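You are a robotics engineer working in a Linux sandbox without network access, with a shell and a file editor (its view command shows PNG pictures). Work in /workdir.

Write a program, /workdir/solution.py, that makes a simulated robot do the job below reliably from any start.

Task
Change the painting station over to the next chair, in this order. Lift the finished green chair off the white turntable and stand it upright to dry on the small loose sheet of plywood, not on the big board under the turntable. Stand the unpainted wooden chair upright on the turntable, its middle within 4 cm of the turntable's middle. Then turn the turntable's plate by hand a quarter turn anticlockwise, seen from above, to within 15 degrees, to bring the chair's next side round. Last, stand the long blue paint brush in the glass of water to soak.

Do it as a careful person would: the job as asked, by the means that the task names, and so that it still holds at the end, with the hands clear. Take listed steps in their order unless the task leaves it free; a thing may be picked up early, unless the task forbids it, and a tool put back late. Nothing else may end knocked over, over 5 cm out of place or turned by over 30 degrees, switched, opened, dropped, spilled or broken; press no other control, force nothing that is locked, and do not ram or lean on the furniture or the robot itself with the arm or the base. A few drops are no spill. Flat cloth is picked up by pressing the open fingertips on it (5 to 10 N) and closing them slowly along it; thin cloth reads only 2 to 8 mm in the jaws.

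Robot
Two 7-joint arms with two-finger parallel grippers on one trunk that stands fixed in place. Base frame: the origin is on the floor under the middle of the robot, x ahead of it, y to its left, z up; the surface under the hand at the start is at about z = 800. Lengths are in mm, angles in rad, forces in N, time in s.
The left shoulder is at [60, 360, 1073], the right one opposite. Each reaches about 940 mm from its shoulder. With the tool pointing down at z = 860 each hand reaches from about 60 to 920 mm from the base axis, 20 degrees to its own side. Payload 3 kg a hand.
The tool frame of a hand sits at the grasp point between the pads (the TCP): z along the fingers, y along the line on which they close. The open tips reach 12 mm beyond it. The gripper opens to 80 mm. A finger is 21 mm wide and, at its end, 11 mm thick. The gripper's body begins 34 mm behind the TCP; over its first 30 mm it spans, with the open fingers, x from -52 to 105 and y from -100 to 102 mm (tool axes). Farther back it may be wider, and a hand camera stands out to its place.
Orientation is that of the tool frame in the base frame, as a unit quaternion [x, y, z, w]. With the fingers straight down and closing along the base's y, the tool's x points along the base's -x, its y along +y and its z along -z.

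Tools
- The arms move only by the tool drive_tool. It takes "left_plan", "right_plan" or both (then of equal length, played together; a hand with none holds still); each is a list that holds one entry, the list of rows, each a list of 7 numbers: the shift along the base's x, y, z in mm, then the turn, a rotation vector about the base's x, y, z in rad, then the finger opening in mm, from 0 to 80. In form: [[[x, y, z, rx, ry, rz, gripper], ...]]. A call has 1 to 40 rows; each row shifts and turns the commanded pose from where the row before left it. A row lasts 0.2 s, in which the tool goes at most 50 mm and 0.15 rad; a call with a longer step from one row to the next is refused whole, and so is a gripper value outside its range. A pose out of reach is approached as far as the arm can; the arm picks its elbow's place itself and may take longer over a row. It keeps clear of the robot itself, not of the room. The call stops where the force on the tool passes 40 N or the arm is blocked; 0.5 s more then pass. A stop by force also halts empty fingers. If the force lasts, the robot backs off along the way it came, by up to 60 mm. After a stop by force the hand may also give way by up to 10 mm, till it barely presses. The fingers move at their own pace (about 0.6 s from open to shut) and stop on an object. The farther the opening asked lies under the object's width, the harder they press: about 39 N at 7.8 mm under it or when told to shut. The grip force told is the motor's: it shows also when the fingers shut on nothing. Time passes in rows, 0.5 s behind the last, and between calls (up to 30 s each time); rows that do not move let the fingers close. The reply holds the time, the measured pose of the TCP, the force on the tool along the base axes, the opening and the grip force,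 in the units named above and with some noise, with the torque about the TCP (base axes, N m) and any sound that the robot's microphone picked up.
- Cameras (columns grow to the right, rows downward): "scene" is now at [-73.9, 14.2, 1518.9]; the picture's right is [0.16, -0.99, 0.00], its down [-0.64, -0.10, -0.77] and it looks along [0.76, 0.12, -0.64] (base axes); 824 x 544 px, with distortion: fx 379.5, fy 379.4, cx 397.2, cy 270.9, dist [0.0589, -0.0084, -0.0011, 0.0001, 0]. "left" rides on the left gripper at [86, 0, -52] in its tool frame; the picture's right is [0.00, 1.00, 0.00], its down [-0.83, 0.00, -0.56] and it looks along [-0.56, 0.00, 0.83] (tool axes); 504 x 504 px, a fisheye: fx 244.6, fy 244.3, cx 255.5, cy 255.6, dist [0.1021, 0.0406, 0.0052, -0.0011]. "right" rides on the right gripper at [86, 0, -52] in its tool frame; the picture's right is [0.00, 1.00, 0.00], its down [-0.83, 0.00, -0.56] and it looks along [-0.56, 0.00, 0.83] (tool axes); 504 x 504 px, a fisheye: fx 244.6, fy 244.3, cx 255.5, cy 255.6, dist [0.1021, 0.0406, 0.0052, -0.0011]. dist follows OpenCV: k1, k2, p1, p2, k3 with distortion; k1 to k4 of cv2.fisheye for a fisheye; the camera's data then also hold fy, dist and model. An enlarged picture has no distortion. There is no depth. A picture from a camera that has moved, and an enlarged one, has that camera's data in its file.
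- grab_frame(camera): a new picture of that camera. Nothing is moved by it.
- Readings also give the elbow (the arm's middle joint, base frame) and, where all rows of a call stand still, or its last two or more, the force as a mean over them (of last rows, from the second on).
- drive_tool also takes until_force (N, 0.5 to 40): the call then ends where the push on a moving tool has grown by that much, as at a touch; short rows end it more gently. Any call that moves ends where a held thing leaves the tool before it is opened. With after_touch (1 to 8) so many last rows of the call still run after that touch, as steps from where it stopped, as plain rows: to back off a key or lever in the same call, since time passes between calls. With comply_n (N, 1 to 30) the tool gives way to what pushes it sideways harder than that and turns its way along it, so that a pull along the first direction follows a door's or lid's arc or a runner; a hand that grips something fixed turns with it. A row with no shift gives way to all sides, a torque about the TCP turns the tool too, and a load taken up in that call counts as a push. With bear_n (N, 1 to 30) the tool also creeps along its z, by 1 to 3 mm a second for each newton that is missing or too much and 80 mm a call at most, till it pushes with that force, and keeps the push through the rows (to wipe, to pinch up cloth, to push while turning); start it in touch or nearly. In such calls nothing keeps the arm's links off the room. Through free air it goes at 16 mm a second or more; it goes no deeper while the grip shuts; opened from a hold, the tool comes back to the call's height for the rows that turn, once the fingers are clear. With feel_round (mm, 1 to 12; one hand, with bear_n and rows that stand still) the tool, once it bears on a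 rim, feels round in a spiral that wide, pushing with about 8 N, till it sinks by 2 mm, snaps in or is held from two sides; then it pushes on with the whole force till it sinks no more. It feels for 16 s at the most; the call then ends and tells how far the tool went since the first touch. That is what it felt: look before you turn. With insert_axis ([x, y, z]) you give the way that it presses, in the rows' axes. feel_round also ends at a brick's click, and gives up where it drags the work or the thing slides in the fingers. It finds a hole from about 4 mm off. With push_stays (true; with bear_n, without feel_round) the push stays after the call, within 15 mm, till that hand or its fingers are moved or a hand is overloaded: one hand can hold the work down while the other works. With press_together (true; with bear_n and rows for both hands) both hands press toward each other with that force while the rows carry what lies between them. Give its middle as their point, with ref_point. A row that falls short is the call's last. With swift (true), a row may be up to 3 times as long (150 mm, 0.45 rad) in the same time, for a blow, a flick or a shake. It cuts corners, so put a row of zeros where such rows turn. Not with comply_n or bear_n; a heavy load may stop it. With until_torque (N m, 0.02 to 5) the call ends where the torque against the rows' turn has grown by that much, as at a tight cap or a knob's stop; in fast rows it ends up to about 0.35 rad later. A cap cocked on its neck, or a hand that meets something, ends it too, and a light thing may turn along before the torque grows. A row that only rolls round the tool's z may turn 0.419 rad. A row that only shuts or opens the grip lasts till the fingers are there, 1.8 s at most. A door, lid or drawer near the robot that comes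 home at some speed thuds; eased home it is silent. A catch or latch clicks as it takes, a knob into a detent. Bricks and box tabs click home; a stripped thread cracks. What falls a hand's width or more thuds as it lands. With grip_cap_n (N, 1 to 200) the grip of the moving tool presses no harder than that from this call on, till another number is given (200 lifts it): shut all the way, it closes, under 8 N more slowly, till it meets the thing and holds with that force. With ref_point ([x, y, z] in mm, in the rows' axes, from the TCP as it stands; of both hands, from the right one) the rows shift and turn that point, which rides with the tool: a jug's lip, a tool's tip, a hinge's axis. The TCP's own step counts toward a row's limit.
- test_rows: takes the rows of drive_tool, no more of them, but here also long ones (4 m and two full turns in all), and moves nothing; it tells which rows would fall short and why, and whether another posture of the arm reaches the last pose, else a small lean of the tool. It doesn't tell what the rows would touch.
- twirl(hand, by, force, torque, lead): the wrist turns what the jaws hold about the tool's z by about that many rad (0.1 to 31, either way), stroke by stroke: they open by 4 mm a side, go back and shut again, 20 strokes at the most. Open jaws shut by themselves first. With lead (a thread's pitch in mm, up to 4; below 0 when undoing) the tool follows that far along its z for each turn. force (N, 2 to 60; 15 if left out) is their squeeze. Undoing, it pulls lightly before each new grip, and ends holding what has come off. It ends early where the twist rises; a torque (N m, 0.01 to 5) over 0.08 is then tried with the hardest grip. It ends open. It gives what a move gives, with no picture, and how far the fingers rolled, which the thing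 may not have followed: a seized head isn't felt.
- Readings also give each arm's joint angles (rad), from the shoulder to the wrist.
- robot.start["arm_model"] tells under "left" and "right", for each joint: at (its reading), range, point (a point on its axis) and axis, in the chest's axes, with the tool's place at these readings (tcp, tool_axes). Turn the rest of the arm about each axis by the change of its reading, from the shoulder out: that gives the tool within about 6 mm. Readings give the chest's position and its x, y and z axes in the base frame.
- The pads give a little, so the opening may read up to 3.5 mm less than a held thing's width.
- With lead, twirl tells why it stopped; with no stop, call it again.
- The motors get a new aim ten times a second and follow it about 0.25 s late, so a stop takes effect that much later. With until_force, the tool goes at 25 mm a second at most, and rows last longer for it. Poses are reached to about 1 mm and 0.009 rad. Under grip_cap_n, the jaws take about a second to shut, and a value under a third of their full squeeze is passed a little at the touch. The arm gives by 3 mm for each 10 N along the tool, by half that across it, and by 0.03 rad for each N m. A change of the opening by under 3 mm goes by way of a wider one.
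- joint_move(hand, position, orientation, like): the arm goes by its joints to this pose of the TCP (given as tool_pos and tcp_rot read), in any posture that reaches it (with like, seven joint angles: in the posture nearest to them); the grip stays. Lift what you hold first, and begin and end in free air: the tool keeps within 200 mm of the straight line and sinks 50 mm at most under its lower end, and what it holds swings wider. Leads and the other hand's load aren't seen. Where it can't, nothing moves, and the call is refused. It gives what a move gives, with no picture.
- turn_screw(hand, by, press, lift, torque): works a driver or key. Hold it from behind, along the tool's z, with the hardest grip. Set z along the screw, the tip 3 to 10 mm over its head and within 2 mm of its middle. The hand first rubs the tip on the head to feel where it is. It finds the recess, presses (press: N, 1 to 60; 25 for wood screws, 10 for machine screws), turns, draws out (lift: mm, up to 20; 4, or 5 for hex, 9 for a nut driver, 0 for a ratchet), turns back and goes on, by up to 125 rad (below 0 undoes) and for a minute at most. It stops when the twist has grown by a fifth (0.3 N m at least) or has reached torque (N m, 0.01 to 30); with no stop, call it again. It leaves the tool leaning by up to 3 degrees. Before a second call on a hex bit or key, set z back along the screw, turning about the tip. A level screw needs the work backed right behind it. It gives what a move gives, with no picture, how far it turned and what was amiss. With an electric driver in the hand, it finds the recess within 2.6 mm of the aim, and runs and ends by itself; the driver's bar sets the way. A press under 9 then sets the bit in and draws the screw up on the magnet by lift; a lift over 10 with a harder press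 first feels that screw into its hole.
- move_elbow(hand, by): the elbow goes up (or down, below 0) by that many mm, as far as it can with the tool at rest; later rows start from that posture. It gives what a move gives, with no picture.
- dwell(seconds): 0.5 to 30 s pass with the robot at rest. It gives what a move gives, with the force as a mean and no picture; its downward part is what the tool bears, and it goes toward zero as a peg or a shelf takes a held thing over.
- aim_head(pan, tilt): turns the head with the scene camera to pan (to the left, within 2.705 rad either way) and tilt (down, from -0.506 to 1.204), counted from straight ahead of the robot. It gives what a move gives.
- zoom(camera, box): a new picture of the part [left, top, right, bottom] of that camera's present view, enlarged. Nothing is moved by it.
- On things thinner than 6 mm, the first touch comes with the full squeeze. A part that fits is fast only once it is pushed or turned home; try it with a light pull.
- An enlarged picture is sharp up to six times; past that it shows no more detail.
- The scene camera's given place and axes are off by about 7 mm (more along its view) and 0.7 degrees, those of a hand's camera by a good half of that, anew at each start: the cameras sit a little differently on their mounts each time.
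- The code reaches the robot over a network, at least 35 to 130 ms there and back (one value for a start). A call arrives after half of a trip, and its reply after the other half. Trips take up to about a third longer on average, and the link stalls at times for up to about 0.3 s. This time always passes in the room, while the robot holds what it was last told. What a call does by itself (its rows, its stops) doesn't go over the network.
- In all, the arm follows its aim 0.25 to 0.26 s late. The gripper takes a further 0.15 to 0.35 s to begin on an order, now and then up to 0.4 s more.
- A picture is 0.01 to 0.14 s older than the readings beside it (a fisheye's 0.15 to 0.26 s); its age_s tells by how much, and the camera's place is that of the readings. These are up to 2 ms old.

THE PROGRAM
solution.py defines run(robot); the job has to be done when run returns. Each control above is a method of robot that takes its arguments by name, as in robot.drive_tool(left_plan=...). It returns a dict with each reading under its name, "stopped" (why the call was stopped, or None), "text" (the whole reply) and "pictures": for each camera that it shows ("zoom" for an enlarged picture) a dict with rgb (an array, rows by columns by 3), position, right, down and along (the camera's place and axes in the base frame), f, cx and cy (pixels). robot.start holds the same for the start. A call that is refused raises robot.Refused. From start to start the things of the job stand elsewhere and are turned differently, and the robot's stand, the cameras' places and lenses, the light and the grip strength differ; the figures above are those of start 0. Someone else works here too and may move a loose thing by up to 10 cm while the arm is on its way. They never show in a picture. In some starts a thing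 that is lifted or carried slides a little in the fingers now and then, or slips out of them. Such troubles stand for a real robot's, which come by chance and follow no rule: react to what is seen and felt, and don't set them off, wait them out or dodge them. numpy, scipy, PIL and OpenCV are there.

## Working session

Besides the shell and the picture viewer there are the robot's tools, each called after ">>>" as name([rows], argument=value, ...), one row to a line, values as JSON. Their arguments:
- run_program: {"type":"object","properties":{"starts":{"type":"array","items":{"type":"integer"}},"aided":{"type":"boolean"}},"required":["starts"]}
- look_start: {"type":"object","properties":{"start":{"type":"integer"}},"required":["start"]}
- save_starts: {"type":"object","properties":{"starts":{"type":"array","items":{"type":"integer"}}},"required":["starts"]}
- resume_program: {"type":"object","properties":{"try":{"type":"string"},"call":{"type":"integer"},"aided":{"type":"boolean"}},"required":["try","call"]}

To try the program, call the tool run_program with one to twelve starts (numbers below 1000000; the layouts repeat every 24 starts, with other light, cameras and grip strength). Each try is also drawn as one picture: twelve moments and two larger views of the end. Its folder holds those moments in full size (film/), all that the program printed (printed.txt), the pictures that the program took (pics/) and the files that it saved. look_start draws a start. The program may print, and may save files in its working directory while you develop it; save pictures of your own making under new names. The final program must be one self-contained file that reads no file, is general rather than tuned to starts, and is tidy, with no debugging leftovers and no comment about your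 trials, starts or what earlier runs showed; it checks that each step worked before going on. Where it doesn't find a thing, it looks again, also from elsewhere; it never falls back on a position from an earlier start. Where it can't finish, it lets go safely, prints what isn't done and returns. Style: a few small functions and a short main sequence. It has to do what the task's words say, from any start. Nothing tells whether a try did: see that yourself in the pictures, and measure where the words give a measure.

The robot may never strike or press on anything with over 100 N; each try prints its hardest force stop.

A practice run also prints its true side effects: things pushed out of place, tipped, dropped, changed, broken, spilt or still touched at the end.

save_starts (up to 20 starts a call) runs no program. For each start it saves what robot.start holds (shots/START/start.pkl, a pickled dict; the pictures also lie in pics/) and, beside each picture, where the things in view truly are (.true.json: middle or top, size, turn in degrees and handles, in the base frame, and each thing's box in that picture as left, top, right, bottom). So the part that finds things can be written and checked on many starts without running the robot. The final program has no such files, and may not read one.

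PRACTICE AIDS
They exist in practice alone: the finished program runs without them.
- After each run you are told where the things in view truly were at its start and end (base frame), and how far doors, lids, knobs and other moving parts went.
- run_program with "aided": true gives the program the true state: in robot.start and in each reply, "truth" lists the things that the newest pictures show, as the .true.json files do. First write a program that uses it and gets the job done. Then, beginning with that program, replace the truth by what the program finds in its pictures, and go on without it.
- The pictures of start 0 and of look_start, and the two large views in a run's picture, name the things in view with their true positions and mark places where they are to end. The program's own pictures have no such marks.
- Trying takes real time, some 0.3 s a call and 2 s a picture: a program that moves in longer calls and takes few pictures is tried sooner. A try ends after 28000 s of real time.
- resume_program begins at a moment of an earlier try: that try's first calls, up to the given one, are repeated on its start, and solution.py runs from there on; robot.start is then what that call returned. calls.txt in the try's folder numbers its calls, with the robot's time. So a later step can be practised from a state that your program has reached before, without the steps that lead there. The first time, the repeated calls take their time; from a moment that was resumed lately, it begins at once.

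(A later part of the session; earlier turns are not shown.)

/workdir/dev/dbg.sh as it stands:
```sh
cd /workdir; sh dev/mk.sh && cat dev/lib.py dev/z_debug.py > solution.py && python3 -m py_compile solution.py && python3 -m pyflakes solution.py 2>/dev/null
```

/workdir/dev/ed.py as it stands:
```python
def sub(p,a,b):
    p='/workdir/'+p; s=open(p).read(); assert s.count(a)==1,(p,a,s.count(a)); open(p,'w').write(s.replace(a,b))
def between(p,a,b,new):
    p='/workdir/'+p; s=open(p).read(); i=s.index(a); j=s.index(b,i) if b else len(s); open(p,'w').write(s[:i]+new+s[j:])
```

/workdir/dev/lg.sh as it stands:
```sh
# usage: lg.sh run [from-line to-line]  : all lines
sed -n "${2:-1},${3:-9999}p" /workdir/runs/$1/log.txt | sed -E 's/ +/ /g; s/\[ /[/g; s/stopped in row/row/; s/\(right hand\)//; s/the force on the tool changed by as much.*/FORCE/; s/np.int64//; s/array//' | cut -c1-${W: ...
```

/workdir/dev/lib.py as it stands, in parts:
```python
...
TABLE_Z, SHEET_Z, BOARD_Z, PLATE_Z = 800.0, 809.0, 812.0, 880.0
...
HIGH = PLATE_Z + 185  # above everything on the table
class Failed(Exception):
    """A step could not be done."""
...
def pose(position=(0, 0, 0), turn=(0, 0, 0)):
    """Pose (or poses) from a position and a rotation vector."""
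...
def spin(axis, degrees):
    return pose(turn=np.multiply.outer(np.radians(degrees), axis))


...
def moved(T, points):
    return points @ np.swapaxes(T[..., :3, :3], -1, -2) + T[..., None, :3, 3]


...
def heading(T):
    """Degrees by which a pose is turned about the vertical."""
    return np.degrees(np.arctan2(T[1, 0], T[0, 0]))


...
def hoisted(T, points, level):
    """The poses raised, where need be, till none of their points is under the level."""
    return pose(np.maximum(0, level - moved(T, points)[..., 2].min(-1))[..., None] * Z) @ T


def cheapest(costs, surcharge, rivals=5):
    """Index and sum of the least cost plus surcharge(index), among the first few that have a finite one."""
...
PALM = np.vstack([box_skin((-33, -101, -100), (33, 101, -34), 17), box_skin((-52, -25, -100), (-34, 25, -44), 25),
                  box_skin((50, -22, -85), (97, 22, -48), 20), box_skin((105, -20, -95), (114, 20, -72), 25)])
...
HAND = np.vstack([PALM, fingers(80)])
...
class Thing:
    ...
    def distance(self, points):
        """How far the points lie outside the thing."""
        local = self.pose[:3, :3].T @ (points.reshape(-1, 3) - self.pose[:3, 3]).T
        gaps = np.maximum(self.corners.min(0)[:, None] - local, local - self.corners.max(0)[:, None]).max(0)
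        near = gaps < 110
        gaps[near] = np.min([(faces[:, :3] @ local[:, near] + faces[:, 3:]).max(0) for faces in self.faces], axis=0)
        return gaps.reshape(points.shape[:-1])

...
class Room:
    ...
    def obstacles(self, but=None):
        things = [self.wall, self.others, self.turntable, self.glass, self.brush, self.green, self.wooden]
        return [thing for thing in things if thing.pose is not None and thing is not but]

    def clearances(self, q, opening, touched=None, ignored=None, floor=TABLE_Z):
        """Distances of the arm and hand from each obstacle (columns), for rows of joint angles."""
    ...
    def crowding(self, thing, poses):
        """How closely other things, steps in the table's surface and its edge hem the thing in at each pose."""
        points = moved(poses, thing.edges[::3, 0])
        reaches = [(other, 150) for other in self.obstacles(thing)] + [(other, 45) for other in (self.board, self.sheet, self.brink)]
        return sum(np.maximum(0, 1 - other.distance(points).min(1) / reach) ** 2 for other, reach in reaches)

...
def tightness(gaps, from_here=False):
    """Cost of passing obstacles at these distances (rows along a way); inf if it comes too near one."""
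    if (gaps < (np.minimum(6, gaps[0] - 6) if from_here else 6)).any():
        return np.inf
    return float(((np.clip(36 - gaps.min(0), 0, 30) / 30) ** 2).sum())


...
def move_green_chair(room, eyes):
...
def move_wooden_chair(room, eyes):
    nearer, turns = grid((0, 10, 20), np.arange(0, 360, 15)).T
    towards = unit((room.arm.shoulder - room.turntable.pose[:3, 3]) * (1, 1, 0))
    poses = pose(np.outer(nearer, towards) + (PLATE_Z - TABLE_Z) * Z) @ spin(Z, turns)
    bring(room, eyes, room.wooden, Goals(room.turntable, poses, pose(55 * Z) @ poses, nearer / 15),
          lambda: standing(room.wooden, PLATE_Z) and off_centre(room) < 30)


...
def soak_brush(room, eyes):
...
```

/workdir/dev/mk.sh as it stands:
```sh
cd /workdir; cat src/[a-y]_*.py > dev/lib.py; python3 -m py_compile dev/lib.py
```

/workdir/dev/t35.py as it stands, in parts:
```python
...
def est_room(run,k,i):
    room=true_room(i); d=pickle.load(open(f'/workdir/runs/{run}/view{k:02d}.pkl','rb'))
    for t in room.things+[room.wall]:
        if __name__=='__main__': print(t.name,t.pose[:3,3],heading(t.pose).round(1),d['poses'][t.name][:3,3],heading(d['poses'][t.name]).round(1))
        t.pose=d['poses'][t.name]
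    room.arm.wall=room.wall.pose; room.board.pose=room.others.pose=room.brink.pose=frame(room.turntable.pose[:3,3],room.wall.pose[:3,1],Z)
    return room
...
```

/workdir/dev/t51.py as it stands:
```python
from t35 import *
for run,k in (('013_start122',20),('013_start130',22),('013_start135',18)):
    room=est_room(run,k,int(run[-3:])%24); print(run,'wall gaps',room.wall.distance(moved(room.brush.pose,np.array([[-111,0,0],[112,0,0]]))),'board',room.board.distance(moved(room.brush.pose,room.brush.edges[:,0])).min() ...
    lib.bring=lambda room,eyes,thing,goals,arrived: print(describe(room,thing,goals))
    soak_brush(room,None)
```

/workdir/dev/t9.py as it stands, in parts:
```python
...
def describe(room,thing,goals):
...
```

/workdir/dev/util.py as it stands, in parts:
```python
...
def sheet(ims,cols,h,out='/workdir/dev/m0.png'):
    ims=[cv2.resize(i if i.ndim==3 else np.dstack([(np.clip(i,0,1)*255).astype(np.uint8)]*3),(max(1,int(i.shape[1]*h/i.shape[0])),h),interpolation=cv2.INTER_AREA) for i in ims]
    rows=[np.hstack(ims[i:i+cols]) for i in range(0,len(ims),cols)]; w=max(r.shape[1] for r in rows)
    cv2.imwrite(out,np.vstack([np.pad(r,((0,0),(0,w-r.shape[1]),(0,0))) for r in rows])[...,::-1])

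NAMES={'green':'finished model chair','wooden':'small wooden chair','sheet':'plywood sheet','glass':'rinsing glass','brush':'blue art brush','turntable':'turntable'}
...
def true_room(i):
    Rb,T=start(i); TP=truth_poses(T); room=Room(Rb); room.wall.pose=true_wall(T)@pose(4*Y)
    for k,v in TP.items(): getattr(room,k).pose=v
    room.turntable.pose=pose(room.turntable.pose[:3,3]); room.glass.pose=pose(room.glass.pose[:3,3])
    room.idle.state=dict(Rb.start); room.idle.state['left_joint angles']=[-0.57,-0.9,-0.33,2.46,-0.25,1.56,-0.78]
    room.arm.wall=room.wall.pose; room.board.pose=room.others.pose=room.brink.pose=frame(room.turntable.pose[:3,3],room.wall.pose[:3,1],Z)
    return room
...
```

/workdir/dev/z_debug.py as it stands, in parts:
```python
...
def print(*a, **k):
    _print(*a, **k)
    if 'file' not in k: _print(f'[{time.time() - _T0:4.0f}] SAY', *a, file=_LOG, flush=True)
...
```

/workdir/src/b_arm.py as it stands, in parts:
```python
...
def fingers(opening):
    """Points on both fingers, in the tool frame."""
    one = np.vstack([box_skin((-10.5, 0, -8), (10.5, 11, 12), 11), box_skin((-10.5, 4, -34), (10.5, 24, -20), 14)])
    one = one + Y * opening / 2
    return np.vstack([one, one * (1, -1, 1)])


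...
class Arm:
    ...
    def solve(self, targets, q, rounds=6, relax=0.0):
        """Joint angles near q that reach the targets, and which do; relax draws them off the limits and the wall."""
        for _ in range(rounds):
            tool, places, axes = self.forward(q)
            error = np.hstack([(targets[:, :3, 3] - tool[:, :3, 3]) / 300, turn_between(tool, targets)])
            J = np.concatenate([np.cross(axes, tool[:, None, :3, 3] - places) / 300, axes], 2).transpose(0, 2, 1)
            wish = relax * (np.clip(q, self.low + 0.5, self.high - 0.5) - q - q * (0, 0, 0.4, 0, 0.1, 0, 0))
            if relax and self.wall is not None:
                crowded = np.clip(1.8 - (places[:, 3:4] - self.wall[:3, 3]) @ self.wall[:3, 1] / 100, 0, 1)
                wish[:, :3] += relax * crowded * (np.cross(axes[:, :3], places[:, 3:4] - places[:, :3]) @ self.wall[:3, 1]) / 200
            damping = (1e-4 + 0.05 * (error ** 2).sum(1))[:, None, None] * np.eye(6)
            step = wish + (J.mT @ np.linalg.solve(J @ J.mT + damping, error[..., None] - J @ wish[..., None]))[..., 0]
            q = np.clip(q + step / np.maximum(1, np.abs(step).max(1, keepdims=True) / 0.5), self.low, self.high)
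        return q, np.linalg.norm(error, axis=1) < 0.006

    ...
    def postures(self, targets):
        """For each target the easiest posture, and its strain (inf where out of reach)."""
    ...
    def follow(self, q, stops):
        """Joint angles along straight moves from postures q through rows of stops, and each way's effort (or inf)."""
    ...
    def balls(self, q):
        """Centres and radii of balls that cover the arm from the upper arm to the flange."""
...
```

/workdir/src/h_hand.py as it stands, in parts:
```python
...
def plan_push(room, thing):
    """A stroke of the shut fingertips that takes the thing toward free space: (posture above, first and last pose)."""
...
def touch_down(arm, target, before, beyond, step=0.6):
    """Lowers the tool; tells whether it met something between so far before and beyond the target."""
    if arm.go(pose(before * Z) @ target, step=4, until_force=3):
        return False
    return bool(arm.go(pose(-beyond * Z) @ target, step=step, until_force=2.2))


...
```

```bash
cd /workdir/dev; export OMP_NUM_THREADS=1; cat > e.py <<'E'
from ed import *
between('src/h_hand.py','def plan_push(','def touch_down(','''def plan_push(room, thing):
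    """A stroke of the shut fingertips that takes the thing toward free space: (posture above, first and last pose)."""
    arm, draw, count = room.arm, np.random.default_rng(0), 20000
    hand, points = np.vstack([PALM, fingers(0)]), moved(thing.pose, thing.edges[:, 0])
    ways, floor = spin(Z, np.arange(0, 360, 10)), max(TABLE_Z, points[:, 2].min())
    crowded = room.crowding(thing, pose(65 * ways[:, :3, 0]) @ thing.pose)
    way, spots = draw.choice(np.argsort(crowded)[:10], count), draw.choice(points, count)
    behind, sideways, forward, yaw = draw.uniform((12, -0.35, -0.1, -180), (28, 0.35, 0.55, 180), (count, 4)).T
    firsts = pose(spots) @ ways[way] @ pose(-np.outer(behind, X), np.c_[sideways, forward, 0 * yaw]) @ spin(Z, yaw) @ spin(X, 180)
    firsts = hoisted(firsts, fingers(0), floor)
    lever = np.abs(((spots - points.mean(0)) * ways[way, :3, 1]).sum(1))
    costs = 3 * crowded[way] + (lever + spots[:, 2] - floor) / 60
    hands = moved(firsts, hand)
    around = np.min([hands[:, :len(PALM), 2].min(1) - floor - 10] + [other.distance(hands).min(1) for other in room.obstacles(thing)], axis=0)
    which = np.flatnonzero(around > 6)[:4000]
    gaps = np.min([thing.distance(hands[which] + up * Z).min(1) for up in range(0, 100, 20)], axis=0)
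    costs = np.where(gaps > 1, costs[which] + np.maximum(0, 8 - gaps) / 5, np.inf)
    which, costs = which[np.argsort(costs)[:400]], np.sort(costs)[:400]
    firsts, lasts = firsts[which], pose(85 * ways[way[which], :3, 0]) @ firsts[which]
    aboves = [hoisted(tools, HAND, HIGH + 5) for tools in (firsts, lasts)]
    q, strain = arm.postures(aboves[0])
    tracks, effort = arm.follow(q, [aboves[0], firsts, lasts, aboves[1]])
    i, _ = cheapest(costs + strain + effort, lambda i: tightness(room.clearances(tracks[i], 0, thing, ignored=thing)))
    if i is None:
        raise Failed(f'there is no way to take the {thing.name}')
    return q[i], firsts[i], lasts[i]


''')
E
python e.py; cd ..; sh dev/mk.sh; cd dev; python t51.py; cat t31.py
```

```text
013_start122 wall gaps [285.07 444.66] board 18.96958895365657
br>bo w6 35 t0 cl37 c1.4, br>gl w6 -37 t0 cl37 c0.7 18s
013_start130 wall gaps [101.78 105.14] board 110.92623651978903
PUSH [84. 15.] at [14. 25. 10.] t7, br>gl w6 -30 t15 cl29 c1.3 13s
013_start135 wall gaps [65.14 45.  ] board 110.00541513082999
NONE 8s
# plans for fallen things
from t9 import *
rng=np.random.default_rng(int(sys.argv[1])); T0=time.time(); res=[]
while time.time()-T0<1500:
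    i=rng.integers(24); room=true_room(i); G=[]
    lib.bring=lambda room,eyes,thing,goals,arrived: G.append(goals)
    move_green_chair(room,None); move_wooden_chair(room,None); soak_brush(room,None)
    n=rng.choice(list(map(int,sys.argv[2]))); th=(room.green,room.wooden,room.brush)[n]
    if n>0: room.green.pose=room.sheet.pose@G[0].poses[rng.integers(24)]
    if n>1: room.wooden.pose=room.turntable.pose@G[1].poses[rng.integers(24)]
    a,b=th.pose[:3,3],G[n].base.pose[:3,3]
    for _ in range(200):
        r=rng.choice([0,1,2,2,3]); rest=th.rests[r] if n<2 else np.eye(4); c=moved(rest,th.corners); rest=pose(-np.r_[c[:,:2].mean(0),c[:,2].min()])@rest
        u=rng.random(); p=(a+(b-a)*u)*(1,1,0)+800*Z+rng.normal(size=3)*(60,60,0)
        at=pose(p)@spin(Z,rng.random()*360)@rest; pts=moved(at,th.edges[:,0]); rel=moved(np.linalg.inv(room.board.pose),pts)
        if room.board.distance(p[None]+5*Z)[0]<0: at=pose(12*Z)@at
        elif room.sheet.distance(p[None]+5*Z)[0]<0: at=pose(9*Z)@at
        if min(o.distance(moved(at,th.edges[:,0])).min() for o in room.obstacles(th))>5 and rel[:,0].min()>-690 and np.hypot(*rel[:,:2].T).min()>125: break
    th.pose=at; near=min((o.distance(moved(at,th.edges[:,0])).min(),o.name) for o in room.obstacles(th))
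    s=describe(room,th,G[n]); res.append('NONE' in s or s.count(',')>2)
    if 'NO' in s or ',' in s: print(i,'rest',r,p[:2].round(),'updir',at[:2,2].round(1),f'{near[0]:.0f} {near[1]}',s,flush=True)
    if res[-1]: pickle.dump((i,n,at,room.green.pose,room.wooden.pose),open(f'/tmp/none_{sys.argv[1]}_{len(res)}.pkl','wb'))
print(sum(res),'of',len(res))
```

```bash
cd /workdir/dev; export OMP_NUM_THREADS=1; cat > t52.py <<'E'
from t35 import *
import inspect
room=est_room('013_start135',18,15); thing=room.brush
src=inspect.getsource(plan_push).split('    i, _ =')[0]+'    return locals()\n'; exec(src); L=plan_push(room,thing); globals().update(L)
print(np.isfinite(costs).sum(),(around>6).sum(),np.isfinite(strain).sum(),np.isfinite(effort).sum())
names=['ballfloor','palmfloor','floor']+[o.name[:5] for o in room.obstacles(thing)]+['base','idle']
R=[]
for i in np.flatnonzero(np.isfinite(costs+strain+effort)):
    C=room.clearances(tracks[i], 0, thing, ignored=thing); c=C.min(0); j=which[i]; ce,r=arm.balls(tracks[i]); d=room.wall.distance(ce)-r
    R.append((c.min().round(),names[c.argmin()],'ball',d.min(0).argmin(),'step',d.min(1).argmin(),len(d),spots[j,0].round(),way[j]*10,sideways[j].round(2),forward[j].round(2),yaw[j].round(),around[j].round(),tracks[i][d.min(1).argmin()].round(2).tolist()))
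for r in sorted(R)[-12:]: print(*r)
print(arm.low,arm.high,arm.shoulder,room.wall.pose[:3,3])
E
python t52.py
```

```text
73 99 98 7
-24.0 wall ball 4 step 9 22 357.0 70 0.04 0.26 23.0 7.0 [-0.49, 0.02, 0.09, 2.89, -0.8, 0.37, 1.89]
[-2.8  -1.67 -2.8   0.52 -2.8  -0.52 -3.59] [2.8  1.67 2.8  2.98 2.8  3.06 2.02] [  60.1 -360.  1073. ] [  60.   -528.54  800.  ]
```

```bash
cd /workdir/dev; export OMP_NUM_THREADS=1; cat > e.py <<'E'
from ed import *
between('src/b_arm.py','            if relax and self.wall is not None:','            damping =','''            for j, room, pull in ((3, 180, 0.005), (5, 160, 0.02)) if relax and self.wall is not None else ():
                crowded = np.clip((room - (places[:, j:j + 1] - self.wall[:3, 3]) @ self.wall[:3, 1]) / 100, 0, 1)
                wish[:, :j] += relax * pull * crowded * (np.cross(axes[:, :j], places[:, j:j + 1] - places[:, :j]) @ self.wall[:3, 1])
''')
sub('src/h_hand.py',"""draw.uniform((12, -0.35, -0.1, -180), (28, 0.35, 0.55, 180), (count, 4)).T
""","""draw.uniform((12, -0.3, 0, -55), (28, 0.3, 0.5, 55), (count, 4)).T
    yaw[::5] += 180
""")
E
python e.py; cd ..; sh dev/mk.sh; cd dev; python t52.py
```

```text
203 229 227 4
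3.0 wall ball 4 step 9 22 400.0 90 -0.1 0.37 3.0 7.0 [-2.12, -0.39, 1.88, 2.9, -0.46, -0.07, 1.8]
5.0 wall ball 4 step 9 22 401.0 60 -0.23 0.23 29.0 6.0 [-2.14, -0.33, 1.9, 2.93, -0.31, -0.06, 1.71]
6.0 wall ball 8 step 0 22 302.0 50 0.19 0.23 42.0 6.0 [-1.15, -1.01, 0.65, 2.66, 0.29, 1.57, 0.69]
[-2.8  -1.67 -2.8   0.52 -2.8  -0.52 -3.59] [2.8  1.67 2.8  2.98 2.8  3.06 2.02] [  60.1 -360.  1073. ] [  60.   -528.54  800.  ]
```

```bash
cd /workdir/dev; export OMP_NUM_THREADS=1; cat > e.py <<'E'
from ed import *
sub('src/h_hand.py',"np.flatnonzero(around > 6)","np.flatnonzero(around > 2)")
sub('src/h_hand.py',"np.where(gaps > 1,","np.where(gaps > 0,")
sub('src/h_hand.py',"tightness(room.clearances(tracks[i], 0, thing, ignored=thing)))","tightness(room.clearances(tracks[i], 0, thing, ignored=thing) + 4))")
sub('src/h_hand.py',"(28, 0.3, 0.5, 55)","(26, 0.3, 0.55, 55)")
sub('src/h_hand.py',"draw.uniform((12, -0.3, 0, -55)","draw.uniform((9, -0.3, 0, -55)")
E
python e.py; cd ..; sh dev/mk.sh; cd dev; python t52.py; python t51.py
```

```text
400 280 393 5
-1.0 wall ball 4 step 9 22 434.0 80 -0.18 0.31 12.0 5.0 [-2.28, -0.36, 2.04, 2.83, -0.4, -0.05, 1.75]
2.0 wall ball 4 step 9 22 434.0 90 -0.18 0.39 -2.0 2.0 [-2.22, -0.46, 2.02, 2.85, -0.27, -0.16, 1.77]
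3.0 wall ball 4 step 9 22 413.0 90 -0.13 0.39 10.0 3.0 [-2.14, -0.44, 1.93, 2.88, -0.42, -0.11, 1.68]
3.0 wall ball 4 step 9 22 421.0 80 -0.19 0.28 10.0 3.0 [-2.27, -0.35, 2.05, 2.88, -0.21, -0.11, 1.61]
3.0 wall ball 4 step 9 22 460.0 100 -0.16 0.44 -7.0 3.0 [-2.25, -0.51, 2.07, 2.79, -0.32, -0.19, 1.77]
[-2.8  -1.67 -2.8   0.52 -2.8  -0.52 -3.59] [2.8  1.67 2.8  2.98 2.8  3.06 2.02] [  60.1 -360.  1073. ] [  60.   -528.54  800.  ]
013_start122 wall gaps [285.07 444.66] board 18.96958895365657
br>bo w6 35 t0 cl37 c1.4, br>gl w6 -37 t0 cl37 c0.7 21s
013_start130 wall gaps [101.78 105.14] board 110.92623651978903
PUSH [84. 15.] at [17. 24. 10.] t5, br>gl w6 -30 t15 cl29 c1.3 16s
013_start135 wall gaps [65.14 45.  ] board 110.00541513082999
PUSH [15. 84.] at [  8. -15.  13.] t20, br>gl w6 -44 t15 cl14 c2.8 14s
```

```bash
cd /workdir/dev; export OMP_NUM_THREADS=1; cat > e.py <<'E'
from ed import *
between('src/h_hand.py','    aboves = [hoisted','    i, _ = cheapest(costs + strain','''    q, strain = arm.postures(firsts)
    up, effort_up = arm.follow(q, [firsts, hoisted(firsts, HAND, HIGH + 5)])
    on, effort_on = arm.follow(q, [firsts, lasts, hoisted(lasts, HAND, HIGH + 5)])
    tracks, effort = np.hstack([up, on]), effort_up + effort_on / 2
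''')
sub('src/h_hand.py',"return q[i], firsts[i], lasts[i]","return up[i, -1], firsts[i], lasts[i]")
E
python e.py; cd ..; sh dev/mk.sh; cd dev; python t52.py; python t51.py
```

```text
400 280 275 161
9.0 wall ball 8 step 6 23 394.0 50 -0.24 0.29 37.0 9.0 [-1.03, -0.84, 0.91, 2.88, 0.38, 0.79, 1.08]
10.0 palmfloor ball 8 step 5 23 400.0 90 -0.1 0.41 3.0 10.0 [-1.03, -0.72, 0.97, 2.92, 0.38, 0.53, 1.06]
10.0 wall ball 8 step 2 23 400.0 70 -0.06 0.37 28.0 10.0 [-1.47, -0.53, 1.45, 2.86, 0.37, 0.43, 1.05]
10.0 wall ball 8 step 5 23 401.0 60 -0.23 0.25 29.0 10.0 [-1.04, -0.74, 0.96, 2.91, 0.48, 0.62, 1.02]
10.0 wall ball 8 step 6 23 380.0 80 -0.04 0.37 1.0 10.0 [-1.02, -0.84, 0.9, 2.87, 0.36, 0.82, 1.19]
10.0 wall ball 8 step 6 23 383.0 100 0.07 0.35 -18.0 10.0 [-1.04, -0.83, 0.91, 2.86, 0.39, 0.8, 1.16]
11.0 palmfloor ball 8 step 6 23 360.0 50 -0.07 0.34 42.0 11.0 [-1.03, -0.87, 0.87, 2.83, 0.32, 1.02, 0.96]
11.0 palmfloor ball 8 step 6 23 380.0 40 -0.23 0.34 40.0 11.0 [-1.01, -0.85, 0.89, 2.86, 0.28, 0.9, 1.25]
11.0 wall ball 8 step 2 23 383.0 80 -0.03 0.4 13.0 11.0 [-1.4, -0.52, 1.39, 2.93, 0.33, 0.35, 1.17]
12.0 palmfloor ball 8 step 2 23 414.0 50 -0.22 0.32 44.0 12.0 [-1.49, -0.52, 1.48, 2.86, 0.34, 0.38, 1.14]
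13.0 wall ball 8 step 2 23 397.0 80 -0.04 0.37 7.0 13.0 [-1.45, -0.5, 1.43, 2.89, 0.35, 0.36, 1.26]
13.0 wall ball 8 step 6 23 377.0 60 -0.13 0.37 39.0 13.0 [-1.0, -0.84, 0.88, 2.86, 0.29, 0.87, 0.93]
[-2.8  -1.67 -2.8   0.52 -2.8  -0.52 -3.59] [2.8  1.67 2.8  2.98 2.8  3.06 2.02] [  60.1 -360.  1073. ] [  60.   -528.54  800.  ]
013_start122 wall gaps [285.07 444.66] board 18.96958895365657
br>bo w6 35 t0 cl37 c1.4, br>gl w6 -37 t0 cl37 c0.7 17s
013_start130 wall gaps [101.78 105.14] board 110.92623651978903
PUSH [84. 15.] at [-20.  24.  10.] t10, br>gl w6 -30 t15 cl29 c1.3 15s
013_start135 wall gaps [65.14 45.  ] board 110.00541513082999
PUSH [29. 80.] at [  1. -19.  13.] t27, br>gl w6 -44 t15 cl11 c2.8 14s
```

```bash
cd /workdir/dev; export OMP_NUM_THREADS=1; cat > t53.py <<'E'
# plans after a loose thing has been moved
from t9 import *
rng=np.random.default_rng(int(sys.argv[1])); T0=time.time(); res={}
while time.time()-T0<int(sys.argv[3]):
    i=rng.integers(24); room=true_room(i); G=[]
    lib.bring=lambda room,eyes,thing,goals,arrived: G.append(goals)
    move_green_chair(room,None); move_wooden_chair(room,None); soak_brush(room,None)
    name=rng.choice(sys.argv[2].split(',')); th=getattr(room,name); n={'green':0,'sheet':0,'wooden':1}.get(name,2)
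    if n>0: room.green.pose=room.sheet.pose@G[0].poses[rng.integers(24)]
    if n>1: room.wooden.pose=room.turntable.pose@G[1].poses[rng.integers(24)]
    for _ in range(200):
        a=rng.random()*6.283; d=rng.uniform(45,100)*np.array([np.cos(a),np.sin(a),0]); at=pose(d)@th.pose@spin(Z,rng.uniform(-30,30)*(name!='glass'))
        pts=moved(at,th.edges[:,0]); others=[o for o in room.obstacles(th)+[room.board,room.sheet] if o is not th]
        if name=='green':
            if np.linalg.norm((at-room.turntable.pose)[:2,3])<90: break
        elif min(o.distance(pts).min() for o in others)>8 and room.brink.distance(at[None,:3,3])[0]>40: break
    th.pose=at; near=min((o.distance(pts).min(),o.name) for o in others)
    state={k:getattr(room,k).pose for k in NAMES}
    s=describe(room,(room.green,room.wooden,room.brush)[n],G[n]); bad='NO' in s or s.count(',')>2; res.setdefault(str(name),[]).append(bad)
    if bad or 'PUSH' in s: print(i,name,at[:2,3].round(),round(heading(at)),f'{near[0]:.0f} {near[1]}',s,flush=True)
    if bad: pickle.dump((i,n,state),open(f'/tmp/moved_{sys.argv[1]}_{name}_{len(res[name])}.pkl','wb'))
print({k:(sum(v),len(v)) for k,v in res.items()})
E
nohup python t53.py 1 brush,glass 1200 > /tmp/m1.txt 2>&1 &
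nohup python t53.py 2 wooden,sheet,green,glass 1200 > /tmp/m2.txt 2>&1 &
cd ..; sh dev/dbg.sh
```

```text
(no output)
```

>>> run_program(starts=[122,130,135])

```text
start 122: the program ran to its end; ended at 465 s after 194 calls; force stops 1, the hardest at 40 N; side effects: none; picture: runs/015_start122/film.png
truly, at the start (base frame, mm): finished model chair middle [963.0, -377.0, 965.0], turned -54.0 degrees; plywood sheet middle [378.0, 128.0, 804.0], turned 115.0 degrees; small wooden chair middle [693.0, -425.0, 885.0], turned 73.0 degrees; turntable top [924.0, -391.0, 880.0], turned -180.0 degrees; turntable plate middle [924.0, -391.0, 872.0], turned to 0.0 degrees (shut 0.0, open 90.0); blue art brush middle [334.0, -444.0, 805.0], turned -10.0 degrees; rinsing glass middle [293.0, -330.0, 846.0], turned 142.0 degrees
truly, at the end (base frame, mm): finished model chair middle [372.0, 121.0, 894.0], turned -36.0 degrees; plywood sheet middle [378.0, 128.0, 804.0], turned 115.0 degrees; small wooden chair middle [921.0, -389.0, 965.0], turned -76.0 degrees; turntable top [924.0, -391.0, 880.0], turned -91.0 degrees; turntable plate middle [924.0, -391.0, 872.0], turned to 89.1 degrees (shut 0.0, open 90.0); blue art brush middle [255.0, -325.0, 901.0], turned 0.0 degrees; rinsing glass middle [293.0, -330.0, 846.0], turned 142.0 degrees
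truly, parts that move: turntable plate turns from 0 (shut) to 90 (open) degrees: 0 at the start, -0.1 to 89.1 on the way, 89.1 at the end; teach arm upper link turns from 0 (shut) to 60 (open) degrees: -0 at the start, -0 to -0 on the way, -0 at the end; teach arm fore link turns from 0 (shut) to 100 (open) degrees: 0 at the start, 0 to 0 on the way, 0 at the end; teach arm hand turns from 0 (shut) to 110 (open) degrees: 0 at the start, 0 to 0 on the way, 0 at the end; teach arm swivel turns from 0 (shut) to -45 (open) degrees: -0 at the start, -0 to -0 on the way, -0 at the end; turntable knob turns from -135 (shut) to 135 (open) degrees: -0 at the start, -0 to -0 on the way, -0 at the end; yellow play button slides from 0 (shut) to 1 (open) mm: -0 at the start, -0 to -0 on the way, -0 at the end; power switch turns from 0 (shut) to 28 (open) degrees: 0 at the start, 0 to 0 on the way, 0 at the end
Done: stand the green chair on the plywood sheet
Done: stand the wooden chair on the turntable
Done: turn the plate a quarter turn
Trying again: the hand was stopped: stopped in row 33 (right hand): the held thing left the tool; the commanded pose is now the measured one
Trying again: the hand was stopped: stopped in row 15 (right hand): the held thing left the tool; the commanded pose is now the measured one
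Trying again: the hand was stopped: stopped in row 10 (right hand): the held thing left the tool; the commanded pose is now the measured one
Done: stand the brush in the glass

start 130: the program ran to its end; ended at 550 s after 193 calls; force stops 0; side effects: none; picture: runs/015_start130/film.png
truly, at the start (base frame, mm): plywood sheet middle [540.0, -460.0, 804.0], turned -141.0 degrees; small wooden chair middle [297.0, -944.0, 885.0], turned 49.0 degrees; turntable plate middle [518.0, -1071.0, 872.0], turned to 0.0 degrees (shut 0.0, open 90.0); blue art brush middle [135.0, -671.0, 805.0], turned 108.0 degrees; rinsing glass middle [320.0, -634.0, 846.0], turned -164.0 degrees
truly, at the end (base frame, mm): finished model chair middle [538.0, -453.0, 894.0], turned -170.0 degrees; plywood sheet middle [540.0, -460.0, 804.0], turned -141.0 degrees; small wooden chair middle [520.0, -1069.0, 965.0], turned -141.0 degrees; turntable top [518.0, -1071.0, 880.0], turned -138.0 degrees; turntable plate middle [518.0, -1071.0, 872.0], turned to 87.2 degrees (shut 0.0, open 90.0); blue art brush middle [327.0, -598.0, 902.0], turned -101.0 degrees; rinsing glass middle [320.0, -634.0, 846.0], turned -164.0 degrees
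truly, parts that move: turntable plate turns from 0 (shut) to 90 (open) degrees: 0 at the start, 0 to 87.4 on the way, 87.2 at the end; teach arm upper link turns from 0 (shut) to 60 (open) degrees: -0 at the start, -0 to -0 on the way, -0 at the end; teach arm fore link turns from 0 (shut) to 100 (open) degrees: 0 at the start, 0 to 0 on the way, 0 at the end; teach arm hand turns from 0 (shut) to 110 (open) degrees: 0 at the start, 0 to 0 on the way, 0 at the end; teach arm swivel turns from 0 (shut) to -45 (open) degrees: -0 at the start, -0 to -0 on the way, -0 at the end; turntable knob turns from -135 (shut) to 135 (open) degrees: -0 at the start, -0 to -0 on the way, -0 at the end; yellow play button slides from 0 (shut) to 1 (open) mm: -0 at the start, -0 to -0 on the way, -0 at the end; power switch turns from 0 (shut) to 28 (open) degrees: 0 at the start, 0 to 0 on the way, 0 at the end
Trying again: the hand was stopped: stopped in row 25 (right hand): the held thing left the tool; the commanded pose is now the measured one
Trying again: there is no way to set the green chair down
Trying again: the hand was stopped: stopped in row 16 (right hand): the force on the tool changed by as much as was asked; the commanded pose now lies on the row's line, as far along as the tool got
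Done: stand the green chair on the plywood sheet
Done: stand the wooden chair on the turntable
Done: turn the plate a quarter turn
Done: stand the brush in the glass

start 135: the program ran to its end; ended at 284 s after 109 calls; force stops 0; side effects: none; picture: runs/015_start135/film.png
truly, at the start (base frame, mm): finished model chair middle [927.0, -389.0, 965.0], turned -174.0 degrees; plywood sheet middle [494.0, 111.0, 804.0], turned 125.0 degrees; small wooden chair middle [677.0, -415.0, 885.0], turned -156.0 degrees; turntable top [924.0, -341.0, 880.0], turned -180.0 degrees; turntable plate middle [924.0, -341.0, 872.0], turned to 0.0 degrees (shut 0.0, open 90.0); blue art brush middle [406.0, -404.0, 805.0], turned 10.0 degrees; rinsing glass middle [310.0, -244.0, 846.0], turned -93.0 degrees; lid of the green paint middle [570.0, 295.0, 845.0], turned 180.0 degrees; teach arm upper link middle [863.0, 108.0, 927.0], turned to -0.0 degrees (shut 0.0, open 60.0); lid of the blue paint middle [650.0, 295.0, 845.0], turned 180.0 degrees; teach arm fore link middle [854.0, 83.0, 890.0], turned to 0.0 degrees (shut 0.0, open 100.0); pot of green paint middle [570.0, 295.0, 823.0], turned 180.0 degrees; pot of blue paint middle [650.0, 295.0, 823.0], turned 180.0 degrees; lid of the red paint middle [730.0, 295.0, 845.0], turned 180.0 degrees; teach arm hand middle [849.0, 99.0, 838.0], turned to 0.0 degrees (shut 0.0, open 110.0); teach arm swivel middle [887.0, 133.0, 884.0], turned to -0.0 degrees (shut 0.0, open -45.0)
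truly, at the end (base frame, mm): finished model chair middle [497.0, 117.0, 894.0], turned 171.0 degrees; plywood sheet middle [494.0, 111.0, 804.0], turned 125.0 degrees; small wooden chair middle [924.0, -341.0, 965.0], turned 29.0 degrees; turntable top [924.0, -341.0, 880.0], turned -92.0 degrees; turntable plate middle [924.0, -341.0, 872.0], turned to 88.2 degrees (shut 0.0, open 90.0); blue art brush middle [273.0, -247.0, 901.0], turned 1.0 degrees; rinsing glass middle [310.0, -244.0, 846.0], turned -93.0 degrees
truly, parts that move: turntable plate turns from 0 (shut) to 90 (open) degrees: 0 at the start, 0 to 88.3 on the way, 88.2 at the end; teach arm upper link turns from 0 (shut) to 60 (open) degrees: -0 at the start, -0 to -0 on the way, -0 at the end; teach arm fore link turns from 0 (shut) to 100 (open) degrees: 0 at the start, 0 to 0 on the way, 0 at the end; teach arm hand turns from 0 (shut) to 110 (open) degrees: 0 at the start, 0 to 0 on the way, 0 at the end; teach arm swivel turns from 0 (shut) to -45 (open) degrees: -0 at the start, -0 to -0 on the way, -0 at the end; turntable knob turns from -135 (shut) to 135 (open) degrees: -0 at the start, -0 to -0 on the way, -0 at the end; yellow play button slides from 0 (shut) to 1 (open) mm: -0 at the start, -0 to -0 on the way, -0 at the end
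Done: stand the green chair on the plywood sheet
Done: stand the wooden chair on the turntable
Done: turn the plate a quarter turn
Done: stand the brush in the glass
```

```bash
cd /workdir; f() { sed -E 's/ +/ /g; s/\[ /[/g; s/stopped in row ([0-9]+) \(right hand\): the force on the tool changed.*/STOP\1/; s/np.int64//; s/array//' | cut -c1-170; }; awk '/Done: turn/{f=1} f' runs/015_start122/log.txt | grep -v "track [gpw]" | f; cat /tmp/m1.txt /tmp/m2.txt
```

```text
[436] SAY Done: turn the plate a quarter turn
[478] PLAN brush to board ((61), 6, ([60., 0., 9.]), 'z', [0.0, 0.0, -1.0])
[512] #93 joint r t 257.1 [567.2 -420.4 1147.7] F [0.2 0.1 0.2] w 80.0 
[515] #94 joint r t 258.7 [355.4 -423.5 1142.3] F [0.4 -0.7 -0.2] w 80.0 
[517] #95 joint r t 259.9 [386.1 -453.2 1081.4] F [-0.1 -1.1 0.9] w 80.0 
[521] #97 VIEW 17 q [-0.16, -0.68, -0.11, 2.67, -0.07, 1.15, -3.17]
[522] track brush True 0.85 [330. -441.1 803.6] yaw -10.6 tilt 0.0
[528] #98 drive r t 264.8 [389.6 -451.3 883.9] F [1. 0.3 -0.4] w 34.0 
[532] #100 VIEW 18 q [-0.11, -0.22, -0.18, 2.91, -0.1, 0.46, -3.15]
[533] track brush True 0.93 [331.9 -440.7 803.6] yaw -10.5 tilt 0.0
[539] #101 drive r t 270.4 [390.4 -452.8 819.1] F [-0.8 0. 0.3] w 34.0 {'until_force': 3} 
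[544] #102 drive r t 273.8 [390.5 -450.7 812.1] F [0.1 1.3 -0.3] w 34.0 {'until_force': 2.2} STOP14
[546] #103 drive r t 274.5 [390.5 -450.7 812.1] F [0.5 0.4 0.4] w 34.0 
[550] #104 drive r t 276.7 [390.6 -450.8 812.6] F [-0.4 0.2 -1.2] w 6.6 
[550] pick ok
[559] #105 drive r t 280.4 [390.7 -450. 943.5] F [0.6 -0.3 -0.8] w 6.6 
[571] #106 drive r t 287.4 [473.8 -394.9 943.4] F [-0.4 0.4 0.2] w 0.2 stopped in row 33 (right hand): the held thing left the tool; the commanded pose is now the measure
[571] put RAISED Failed('the hand was stopped: stopped in row 33 (right hand): the held thing left the tool; the commanded pose is now the measured one')
[571] SAY Trying again: the hand was stopped: stopped in row 33 (right hand): the held thing left the tool; the commanded pose is now the measured one
[573] #107 drive r t 289.0 [472.8 -393.4 1084.7] F [0.2 -0.6 -0.2] w 0.2 
[577] #108 drive r t 291.6 [472.7 -393.4 1084.8] F [-0.8 -0.6 0.5] w 79.6 
[579] #109 joint r t 293.1 [461.2 -402.1 1182.6] F [-0.1 0.5 0.1] w 79.6 
[585] #111 VIEW 19 q [-0.09, -0.56, -0.04, 2.36, 0.06, 1.24, -0.67]
[587] search brush 150 0.87 [511.2 -345.7 803.6] yaw -126.9 tilt 0.0
[592] #112 joint r t 297.5 [452.2 -358. 1134.7] F [0.4 0.4 0.2] w 79.6 
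[594] #113 joint r t 299.1 [434.4 -316.4 1088.2] F [0.3 0.5 0. ] w 79.6 
[601] #115 VIEW 20 q [0.17, -0.61, -0.01, 2.64, -0.11, 1.01, 0.73]
[603] search brush 150 0.87 [509.3 -344. 803.6] yaw -127.0 tilt 0.0
[610] PLAN brush to glass ((3), 6, ([-30. , 0. , 11.3]), 'z', [-0.16, -0.21, -0.97])
[621] #116 joint r t 308.2 [486.3 -310.4 1094.2] F [-0.4 -0.3 0.5] w 79.6 
[625] #117 joint r t 309.9 [538. -305.4 1083.9] F [-0.6 0.1 0. ] w 79.6 
[631] #119 VIEW 21 q [0.29, -0.1, -0.1, 2.12, -0.19, 1.32, -0.67]
[633] track brush True 0.90 [510.5 -348.6 803.6] yaw -127.6 tilt 0.0
[637] #120 drive r t 314.9 [539.8 -311.2 883. ] F [-0.2 -0.8 0. ] w 33.4 
[642] #122 VIEW 22 q [0.26, 0.2, -0.11, 2.32, -0.22, 0.82, -0.6]
[643] track brush True 1.00 [508.3 -348. 803.6] yaw -127.8 tilt 0.0
[649] #123 drive r t 320.6 [527.7 -324.4 821. ] F [-0.3 -1.5 0.5] w 33.4 {'until_force': 3} 
[653] #124 drive r t 324.1 [527. -323.5 814.3] F [1.2 0.3 0.4] w 33.4 {'until_force': 2.2} STOP15
[654] #125 drive r t 324.8 [527. -323.5 814.3] F [-0.3 -0.7 -0.4] w 33.4 
[658] #126 drive r t 326.9 [527. -323.4 815.3] F [-1. 0.3 -0.3] w 5.6 
[658] pick ok
[666] #127 drive r t 331.1 [526. -323.8 959.1] F [1.3 0. 1.5] w 5.5 
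[672] #128 drive r t 334.8 [443.3 -278.3 1014.2] F [-0.4 -0.2 0.6] w 0.0 stopped in row 15 (right hand): the held thing left the tool; the commanded pose is now the measu
[672] put RAISED Failed('the hand was stopped: stopped in row 15 (right hand): the held thing left the tool; the commanded pose is now the measured one')
[672] SAY Trying again: the hand was stopped: stopped in row 15 (right hand): the held thing left the tool; the commanded pose is now the measured one
[674] #129 drive r t 336.0 [443.5 -278.8 1103.1] F [-0.2 1. -0.4] w 0.0 
[678] #130 drive r t 338.5 [443.3 -278.8 1102.9] F [-0.1 -0.3 -1. ] w 80.0 
[681] #131 joint r t 340.4 [442.1 -374.1 1181.9] F [-0.7 0.3 0.1] w 80.0 
[686] #133 VIEW 23 q [-0.13, -0.55, 0.02, 2.33, 0.15, 1.39, -1.72]
[687] search brush 150 0.81 [448.6 -310.2 803.6] yaw -94.6 tilt 0.0
[690] #134 joint r t 344.6 [451.6 -204.1 1147.1] F [-0.7 0.3 -0.4] w 80.0 
[695] #135 joint r t 346.2 [384.6 -4.6 1130. ] F [-0.1 -0.5 0. ] w 80.0 
[699] #137 VIEW 24 q [0.84, 0.02, 0.26, 1.95, -0.65, 1.71, -2.08]
[700] search brush 150 0.84 [446.6 -308.8 803.6] yaw -94.7 tilt 0.0
[704] PLAN brush to glass ((3), 6, ([-30. , 0. , 11.3]), 'z', [-0.02, -0.26, -0.97])
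[712] #138 joint r t 353.1 [438.3 -136.1 1105.6] F [-0.1 0.4 0. ] w 80.0 
[714] #139 joint r t 354.6 [450.5 -261.5 1084.5] F [0.2 -1. -0.9] w 80.0 
[718] #141 VIEW 25 q [0.32, -0.39, 0.03, 2.43, -0.24, 1.22, -1.05]
[719] track brush True 0.93 [447.3 -314.1 803.6] yaw -95.3 tilt 0.0
[725] #142 drive r t 359.6 [451.2 -266.3 881.8] F [1.3 -0.2 -0.5] w 33.6 
[728] #144 VIEW 26 q [0.26, -0.01, 0.03, 2.64, -0.41, 0.66, -0.84]
[729] track brush True 0.99 [446.8 -316.6 803.6] yaw -95.0 tilt 0.0
[734] #145 drive r t 365.2 [449.2 -287.1 822.4] F [0.7 0.4 -1.1] w 33.6 {'until_force': 3} 
[740] #146 drive r t 369.2 [449.5 -286.7 814.2] F [0.6 -0.4 0.3] w 33.6 {'until_force': 2.2} STOP17
[742] #147 drive r t 369.9 [449.6 -286.7 814.2] F [-0.5 -0.2 0.8] w 33.6 
[745] #148 drive r t 372.1 [450.7 -286.8 814.3] F [-0.4 0. -0.5] w 5.6 
[745] pick ok
[751] #149 drive r t 375.0 [450.3 -288.3 890.4] F [-0.1 0.5 0.6] w 0.0 stopped in row 10 (right hand): the held thing left the tool; the commanded pose is now the measure
[751] put RAISED Failed('the hand was stopped: stopped in row 10 (right hand): the held thing left the tool; the commanded pose is now the measured one')
[751] SAY Trying again: the hand was stopped: stopped in row 10 (right hand): the held thing left the tool; the commanded pose is now the measured one
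[754] #150 drive r t 377.0 [450.3 -288.2 1084.6] F [0. 0. -0.6] w 0.0 
[756] #151 drive r t 379.3 [450.2 -288.1 1084.3] F [-0.3 0. 0.1] w 79.9 
[759] #152 joint r t 381.0 [415. -385. 1132.] F [0.6 -0.2 0.2] w 79.9 
[763] #154 VIEW 27 q [-0.0, -0.68, -0.1, 2.56, 0.06, 1.21, -1.16]
[764] search brush 150 0.82 [444.6 -317.4 803.6] yaw -97.0 tilt 0.0
[769] #155 joint r t 385.8 [555.3 -191.3 1112.1] F [0.3 -0.1 -0.5] w 79.9 
[773] #157 VIEW 28 q [0.46, 0.18, 0.03, 1.73, -0.38, 1.7, -1.66]
[774] search brush 150 0.92 [445.1 -316.2 803.6] yaw -98.3 tilt 0.0
[778] PLAN brush to glass ((7), 6, ([-33.9, 0. , 12.6]), 'z', [-0.07, -0.49, -0.87])
[786] #158 joint r t 393.0 [454.5 -248. 1085.7] F [0. -0.5 -0.6] w 79.9 
[789] #160 VIEW 29 q [0.44, -0.25, 0.03, 2.3, -0.42, 1.42, -0.82]
[790] track brush True 0.94 [443.7 -318.9 803.6] yaw -97.8 tilt 0.0
[795] #161 drive r t 398.1 [455.3 -249.8 876.7] F [0.2 -0.2 0.9] w 34.6 
[798] #163 VIEW 30 q [0.4, 0.11, 0.02, 2.49, -0.56, 0.92, -0.59]
[799] track brush True 1.00 [443.3 -318.8 803.6] yaw -97.7 tilt 0.0
[805] #164 drive r t 403.7 [446. -285.2 823.7] F [-0.5 -0.4 -0.4] w 34.6 {'until_force': 3} 
[810] #165 drive r t 407.2 [447.5 -285.4 815.6] F [-0.1 0.9 -0.6] w 34.6 {'until_force': 2.2} STOP15
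[812] #166 drive r t 408.0 [447.6 -285.4 816.8] F [0.6 0.9 -0.3] w 34.6 
[816] #167 drive r t 410.3 [447.5 -285.4 816.8] F [0.3 0.5 -0.1] w 5.3 
[816] pick ok
[824] #168 drive r t 414.4 [446.4 -285.6 961.2] F [-0.5 -0.4 -0.9] w 5.3 
[836] #169 drive r t 420.2 [339.3 -220.9 1088.5] F [1. -0.3 0.9] w 5.3 
[840] #171 VIEW 31 q [0.69, -0.29, -0.36, 2.32, 0.16, 1.79, -2.77]
[846] #172 drive r t 424.2 [273.8 -326.8 1087.7] F [0.7 1.3 -0.7] w 5.3 
[859] #173 drive r t 430.1 [270.8 -326. 983.5] F [0.1 0.6 -0.2] w 5.3 {'until_force': 3} 
[878] #174 drive r t 435.9 [270.2 -326.2 954.3] F [0.3 -0.2 0.3] w 5.3 {'until_force': 2.2} STOP26
[883] #176 VIEW 32 q [0.58, -0.4, -0.5, 2.77, -0.07, 1.46, -2.92]
[889] #177 drive r t 439.5 [270.2 -326.2 954.3] F [0.8 -0.1 -0.2] w 34.5 
[892] #178 drive r t 441.4 [317.1 -325.8 1005.8] F [-0.5 -0.1 -0.8] w 34.5 
[895] #179 drive r t 442.8 [317.7 -325.7 1100. ] F [-0.3 -0.2 -0.2] w 34.5 
[895] put ok
[898] #180 drive r t 445.1 [317.6 -325.5 1099.8] F [-0.4 1. -0.1] w 80.2 
[902] #181 joint r t 446.9 [335.9 -325.6 1155.5] F [-0.6 -0.4 1. ] w 80.2 
[907] #183 VIEW 33 q [0.13, -0.82, -0.02, 2.54, 0.0, 1.55, -3.02]
[909] search brush 150 0.84 [260.1 -322.4 899. ] yaw -4.9 tilt 65.0
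[915] #184 joint r t 452.0 [301.5 -219.4 1130.6] F [0.7 0.4 0.2] w 80.2 
[918] #185 joint r t 453.9 [228.3 -129.9 1113.9] F [-0.2 -0.7 -0.8] w 80.2 
[921] call RAISED Failed('a move was refused: it found no way there; nothing moved')
[924] #186 joint r t 455.7 [221. -116.1 1120.1] F [-0.3 -0.1 -0.4] w 80.2 
[927] #187 joint r t 457.5 [212.7 -103.5 1125.4] F [0.6 -0.4 -0.4] w 80.2 
[930] #188 joint r t 459.2 [203.8 -91. 1130.7] F [0.6 0.3 0.2] w 80.2 
[934] #190 VIEW 34 q [1.09, -0.28, 0.17, 2.23, -0.24, 1.96, 0.85]
[937] search brush 150 0.80 [256.4 -337.6 895.1] yaw 7.2 tilt 50.0
[941] #191 joint r t 463.9 [336.7 -209.9 1127. ] F [0.4 -0.1 0.2] w 80.2 
[947] #193 VIEW 35 q [0.57, -0.38, 0.04, 2.29, -0.16, 1.8, 0.7]
[949] search brush 280 0.97 [252.9 -328.7 897.5] yaw -3.3 tilt 50.0
[949] SAY Done: stand the brush in the glass
[949] END
2 glass [ 371. -343.] 0 61 brush NONE 21s
2 brush [ 329. -525.] -4 41 wall PUSH [65. 55.] at [81. -9. 14.] t28, PUSH [55. 65.] at [  8. -23.  11.] t11, br>gl w6 -44 t15 cl23 c2.1 43s
13 brush [ 427. -493.] 15 52 wall PUSH [-15.  84.] at [ -3. -24.  12.] t18, br>gl w6 -44 t15 cl27 c2.3 30s
8 brush [ 330. -405.] 120 23 wall PUSH [29. 80.] at [-15.  19.  13.] t33, br>gl w6 -30 t15 cl31 c3.8 23s
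23 brush [ 447. -506.] 170 47 wall PUSH [55. 65.] at [12. 21. 12.] t18, br>bo w6 5 t0 cl10 c2.4, br>gl w6 -37 t0 cl37 c0.7 38s
{'glass': (1, 43), 'brush': (0, 52)}
6 wooden [ 697. -452.] -34 16 wall PUSH [-65.  55.] at [51. 40. 70.] t10, wo>tu w67 128 t66 cl18 c1.3 63s
2 glass [ 392. -334.] 0 71 brush NONE 15s
19 wooden [ 711. -375.] 78 45 board wo>tu w67 63 t30 cl19 c2.7 NOROUTE 12s
{'sheet': (0, 42), 'green': (0, 37), 'glass': (1, 23), 'wooden': (1, 35)}
```

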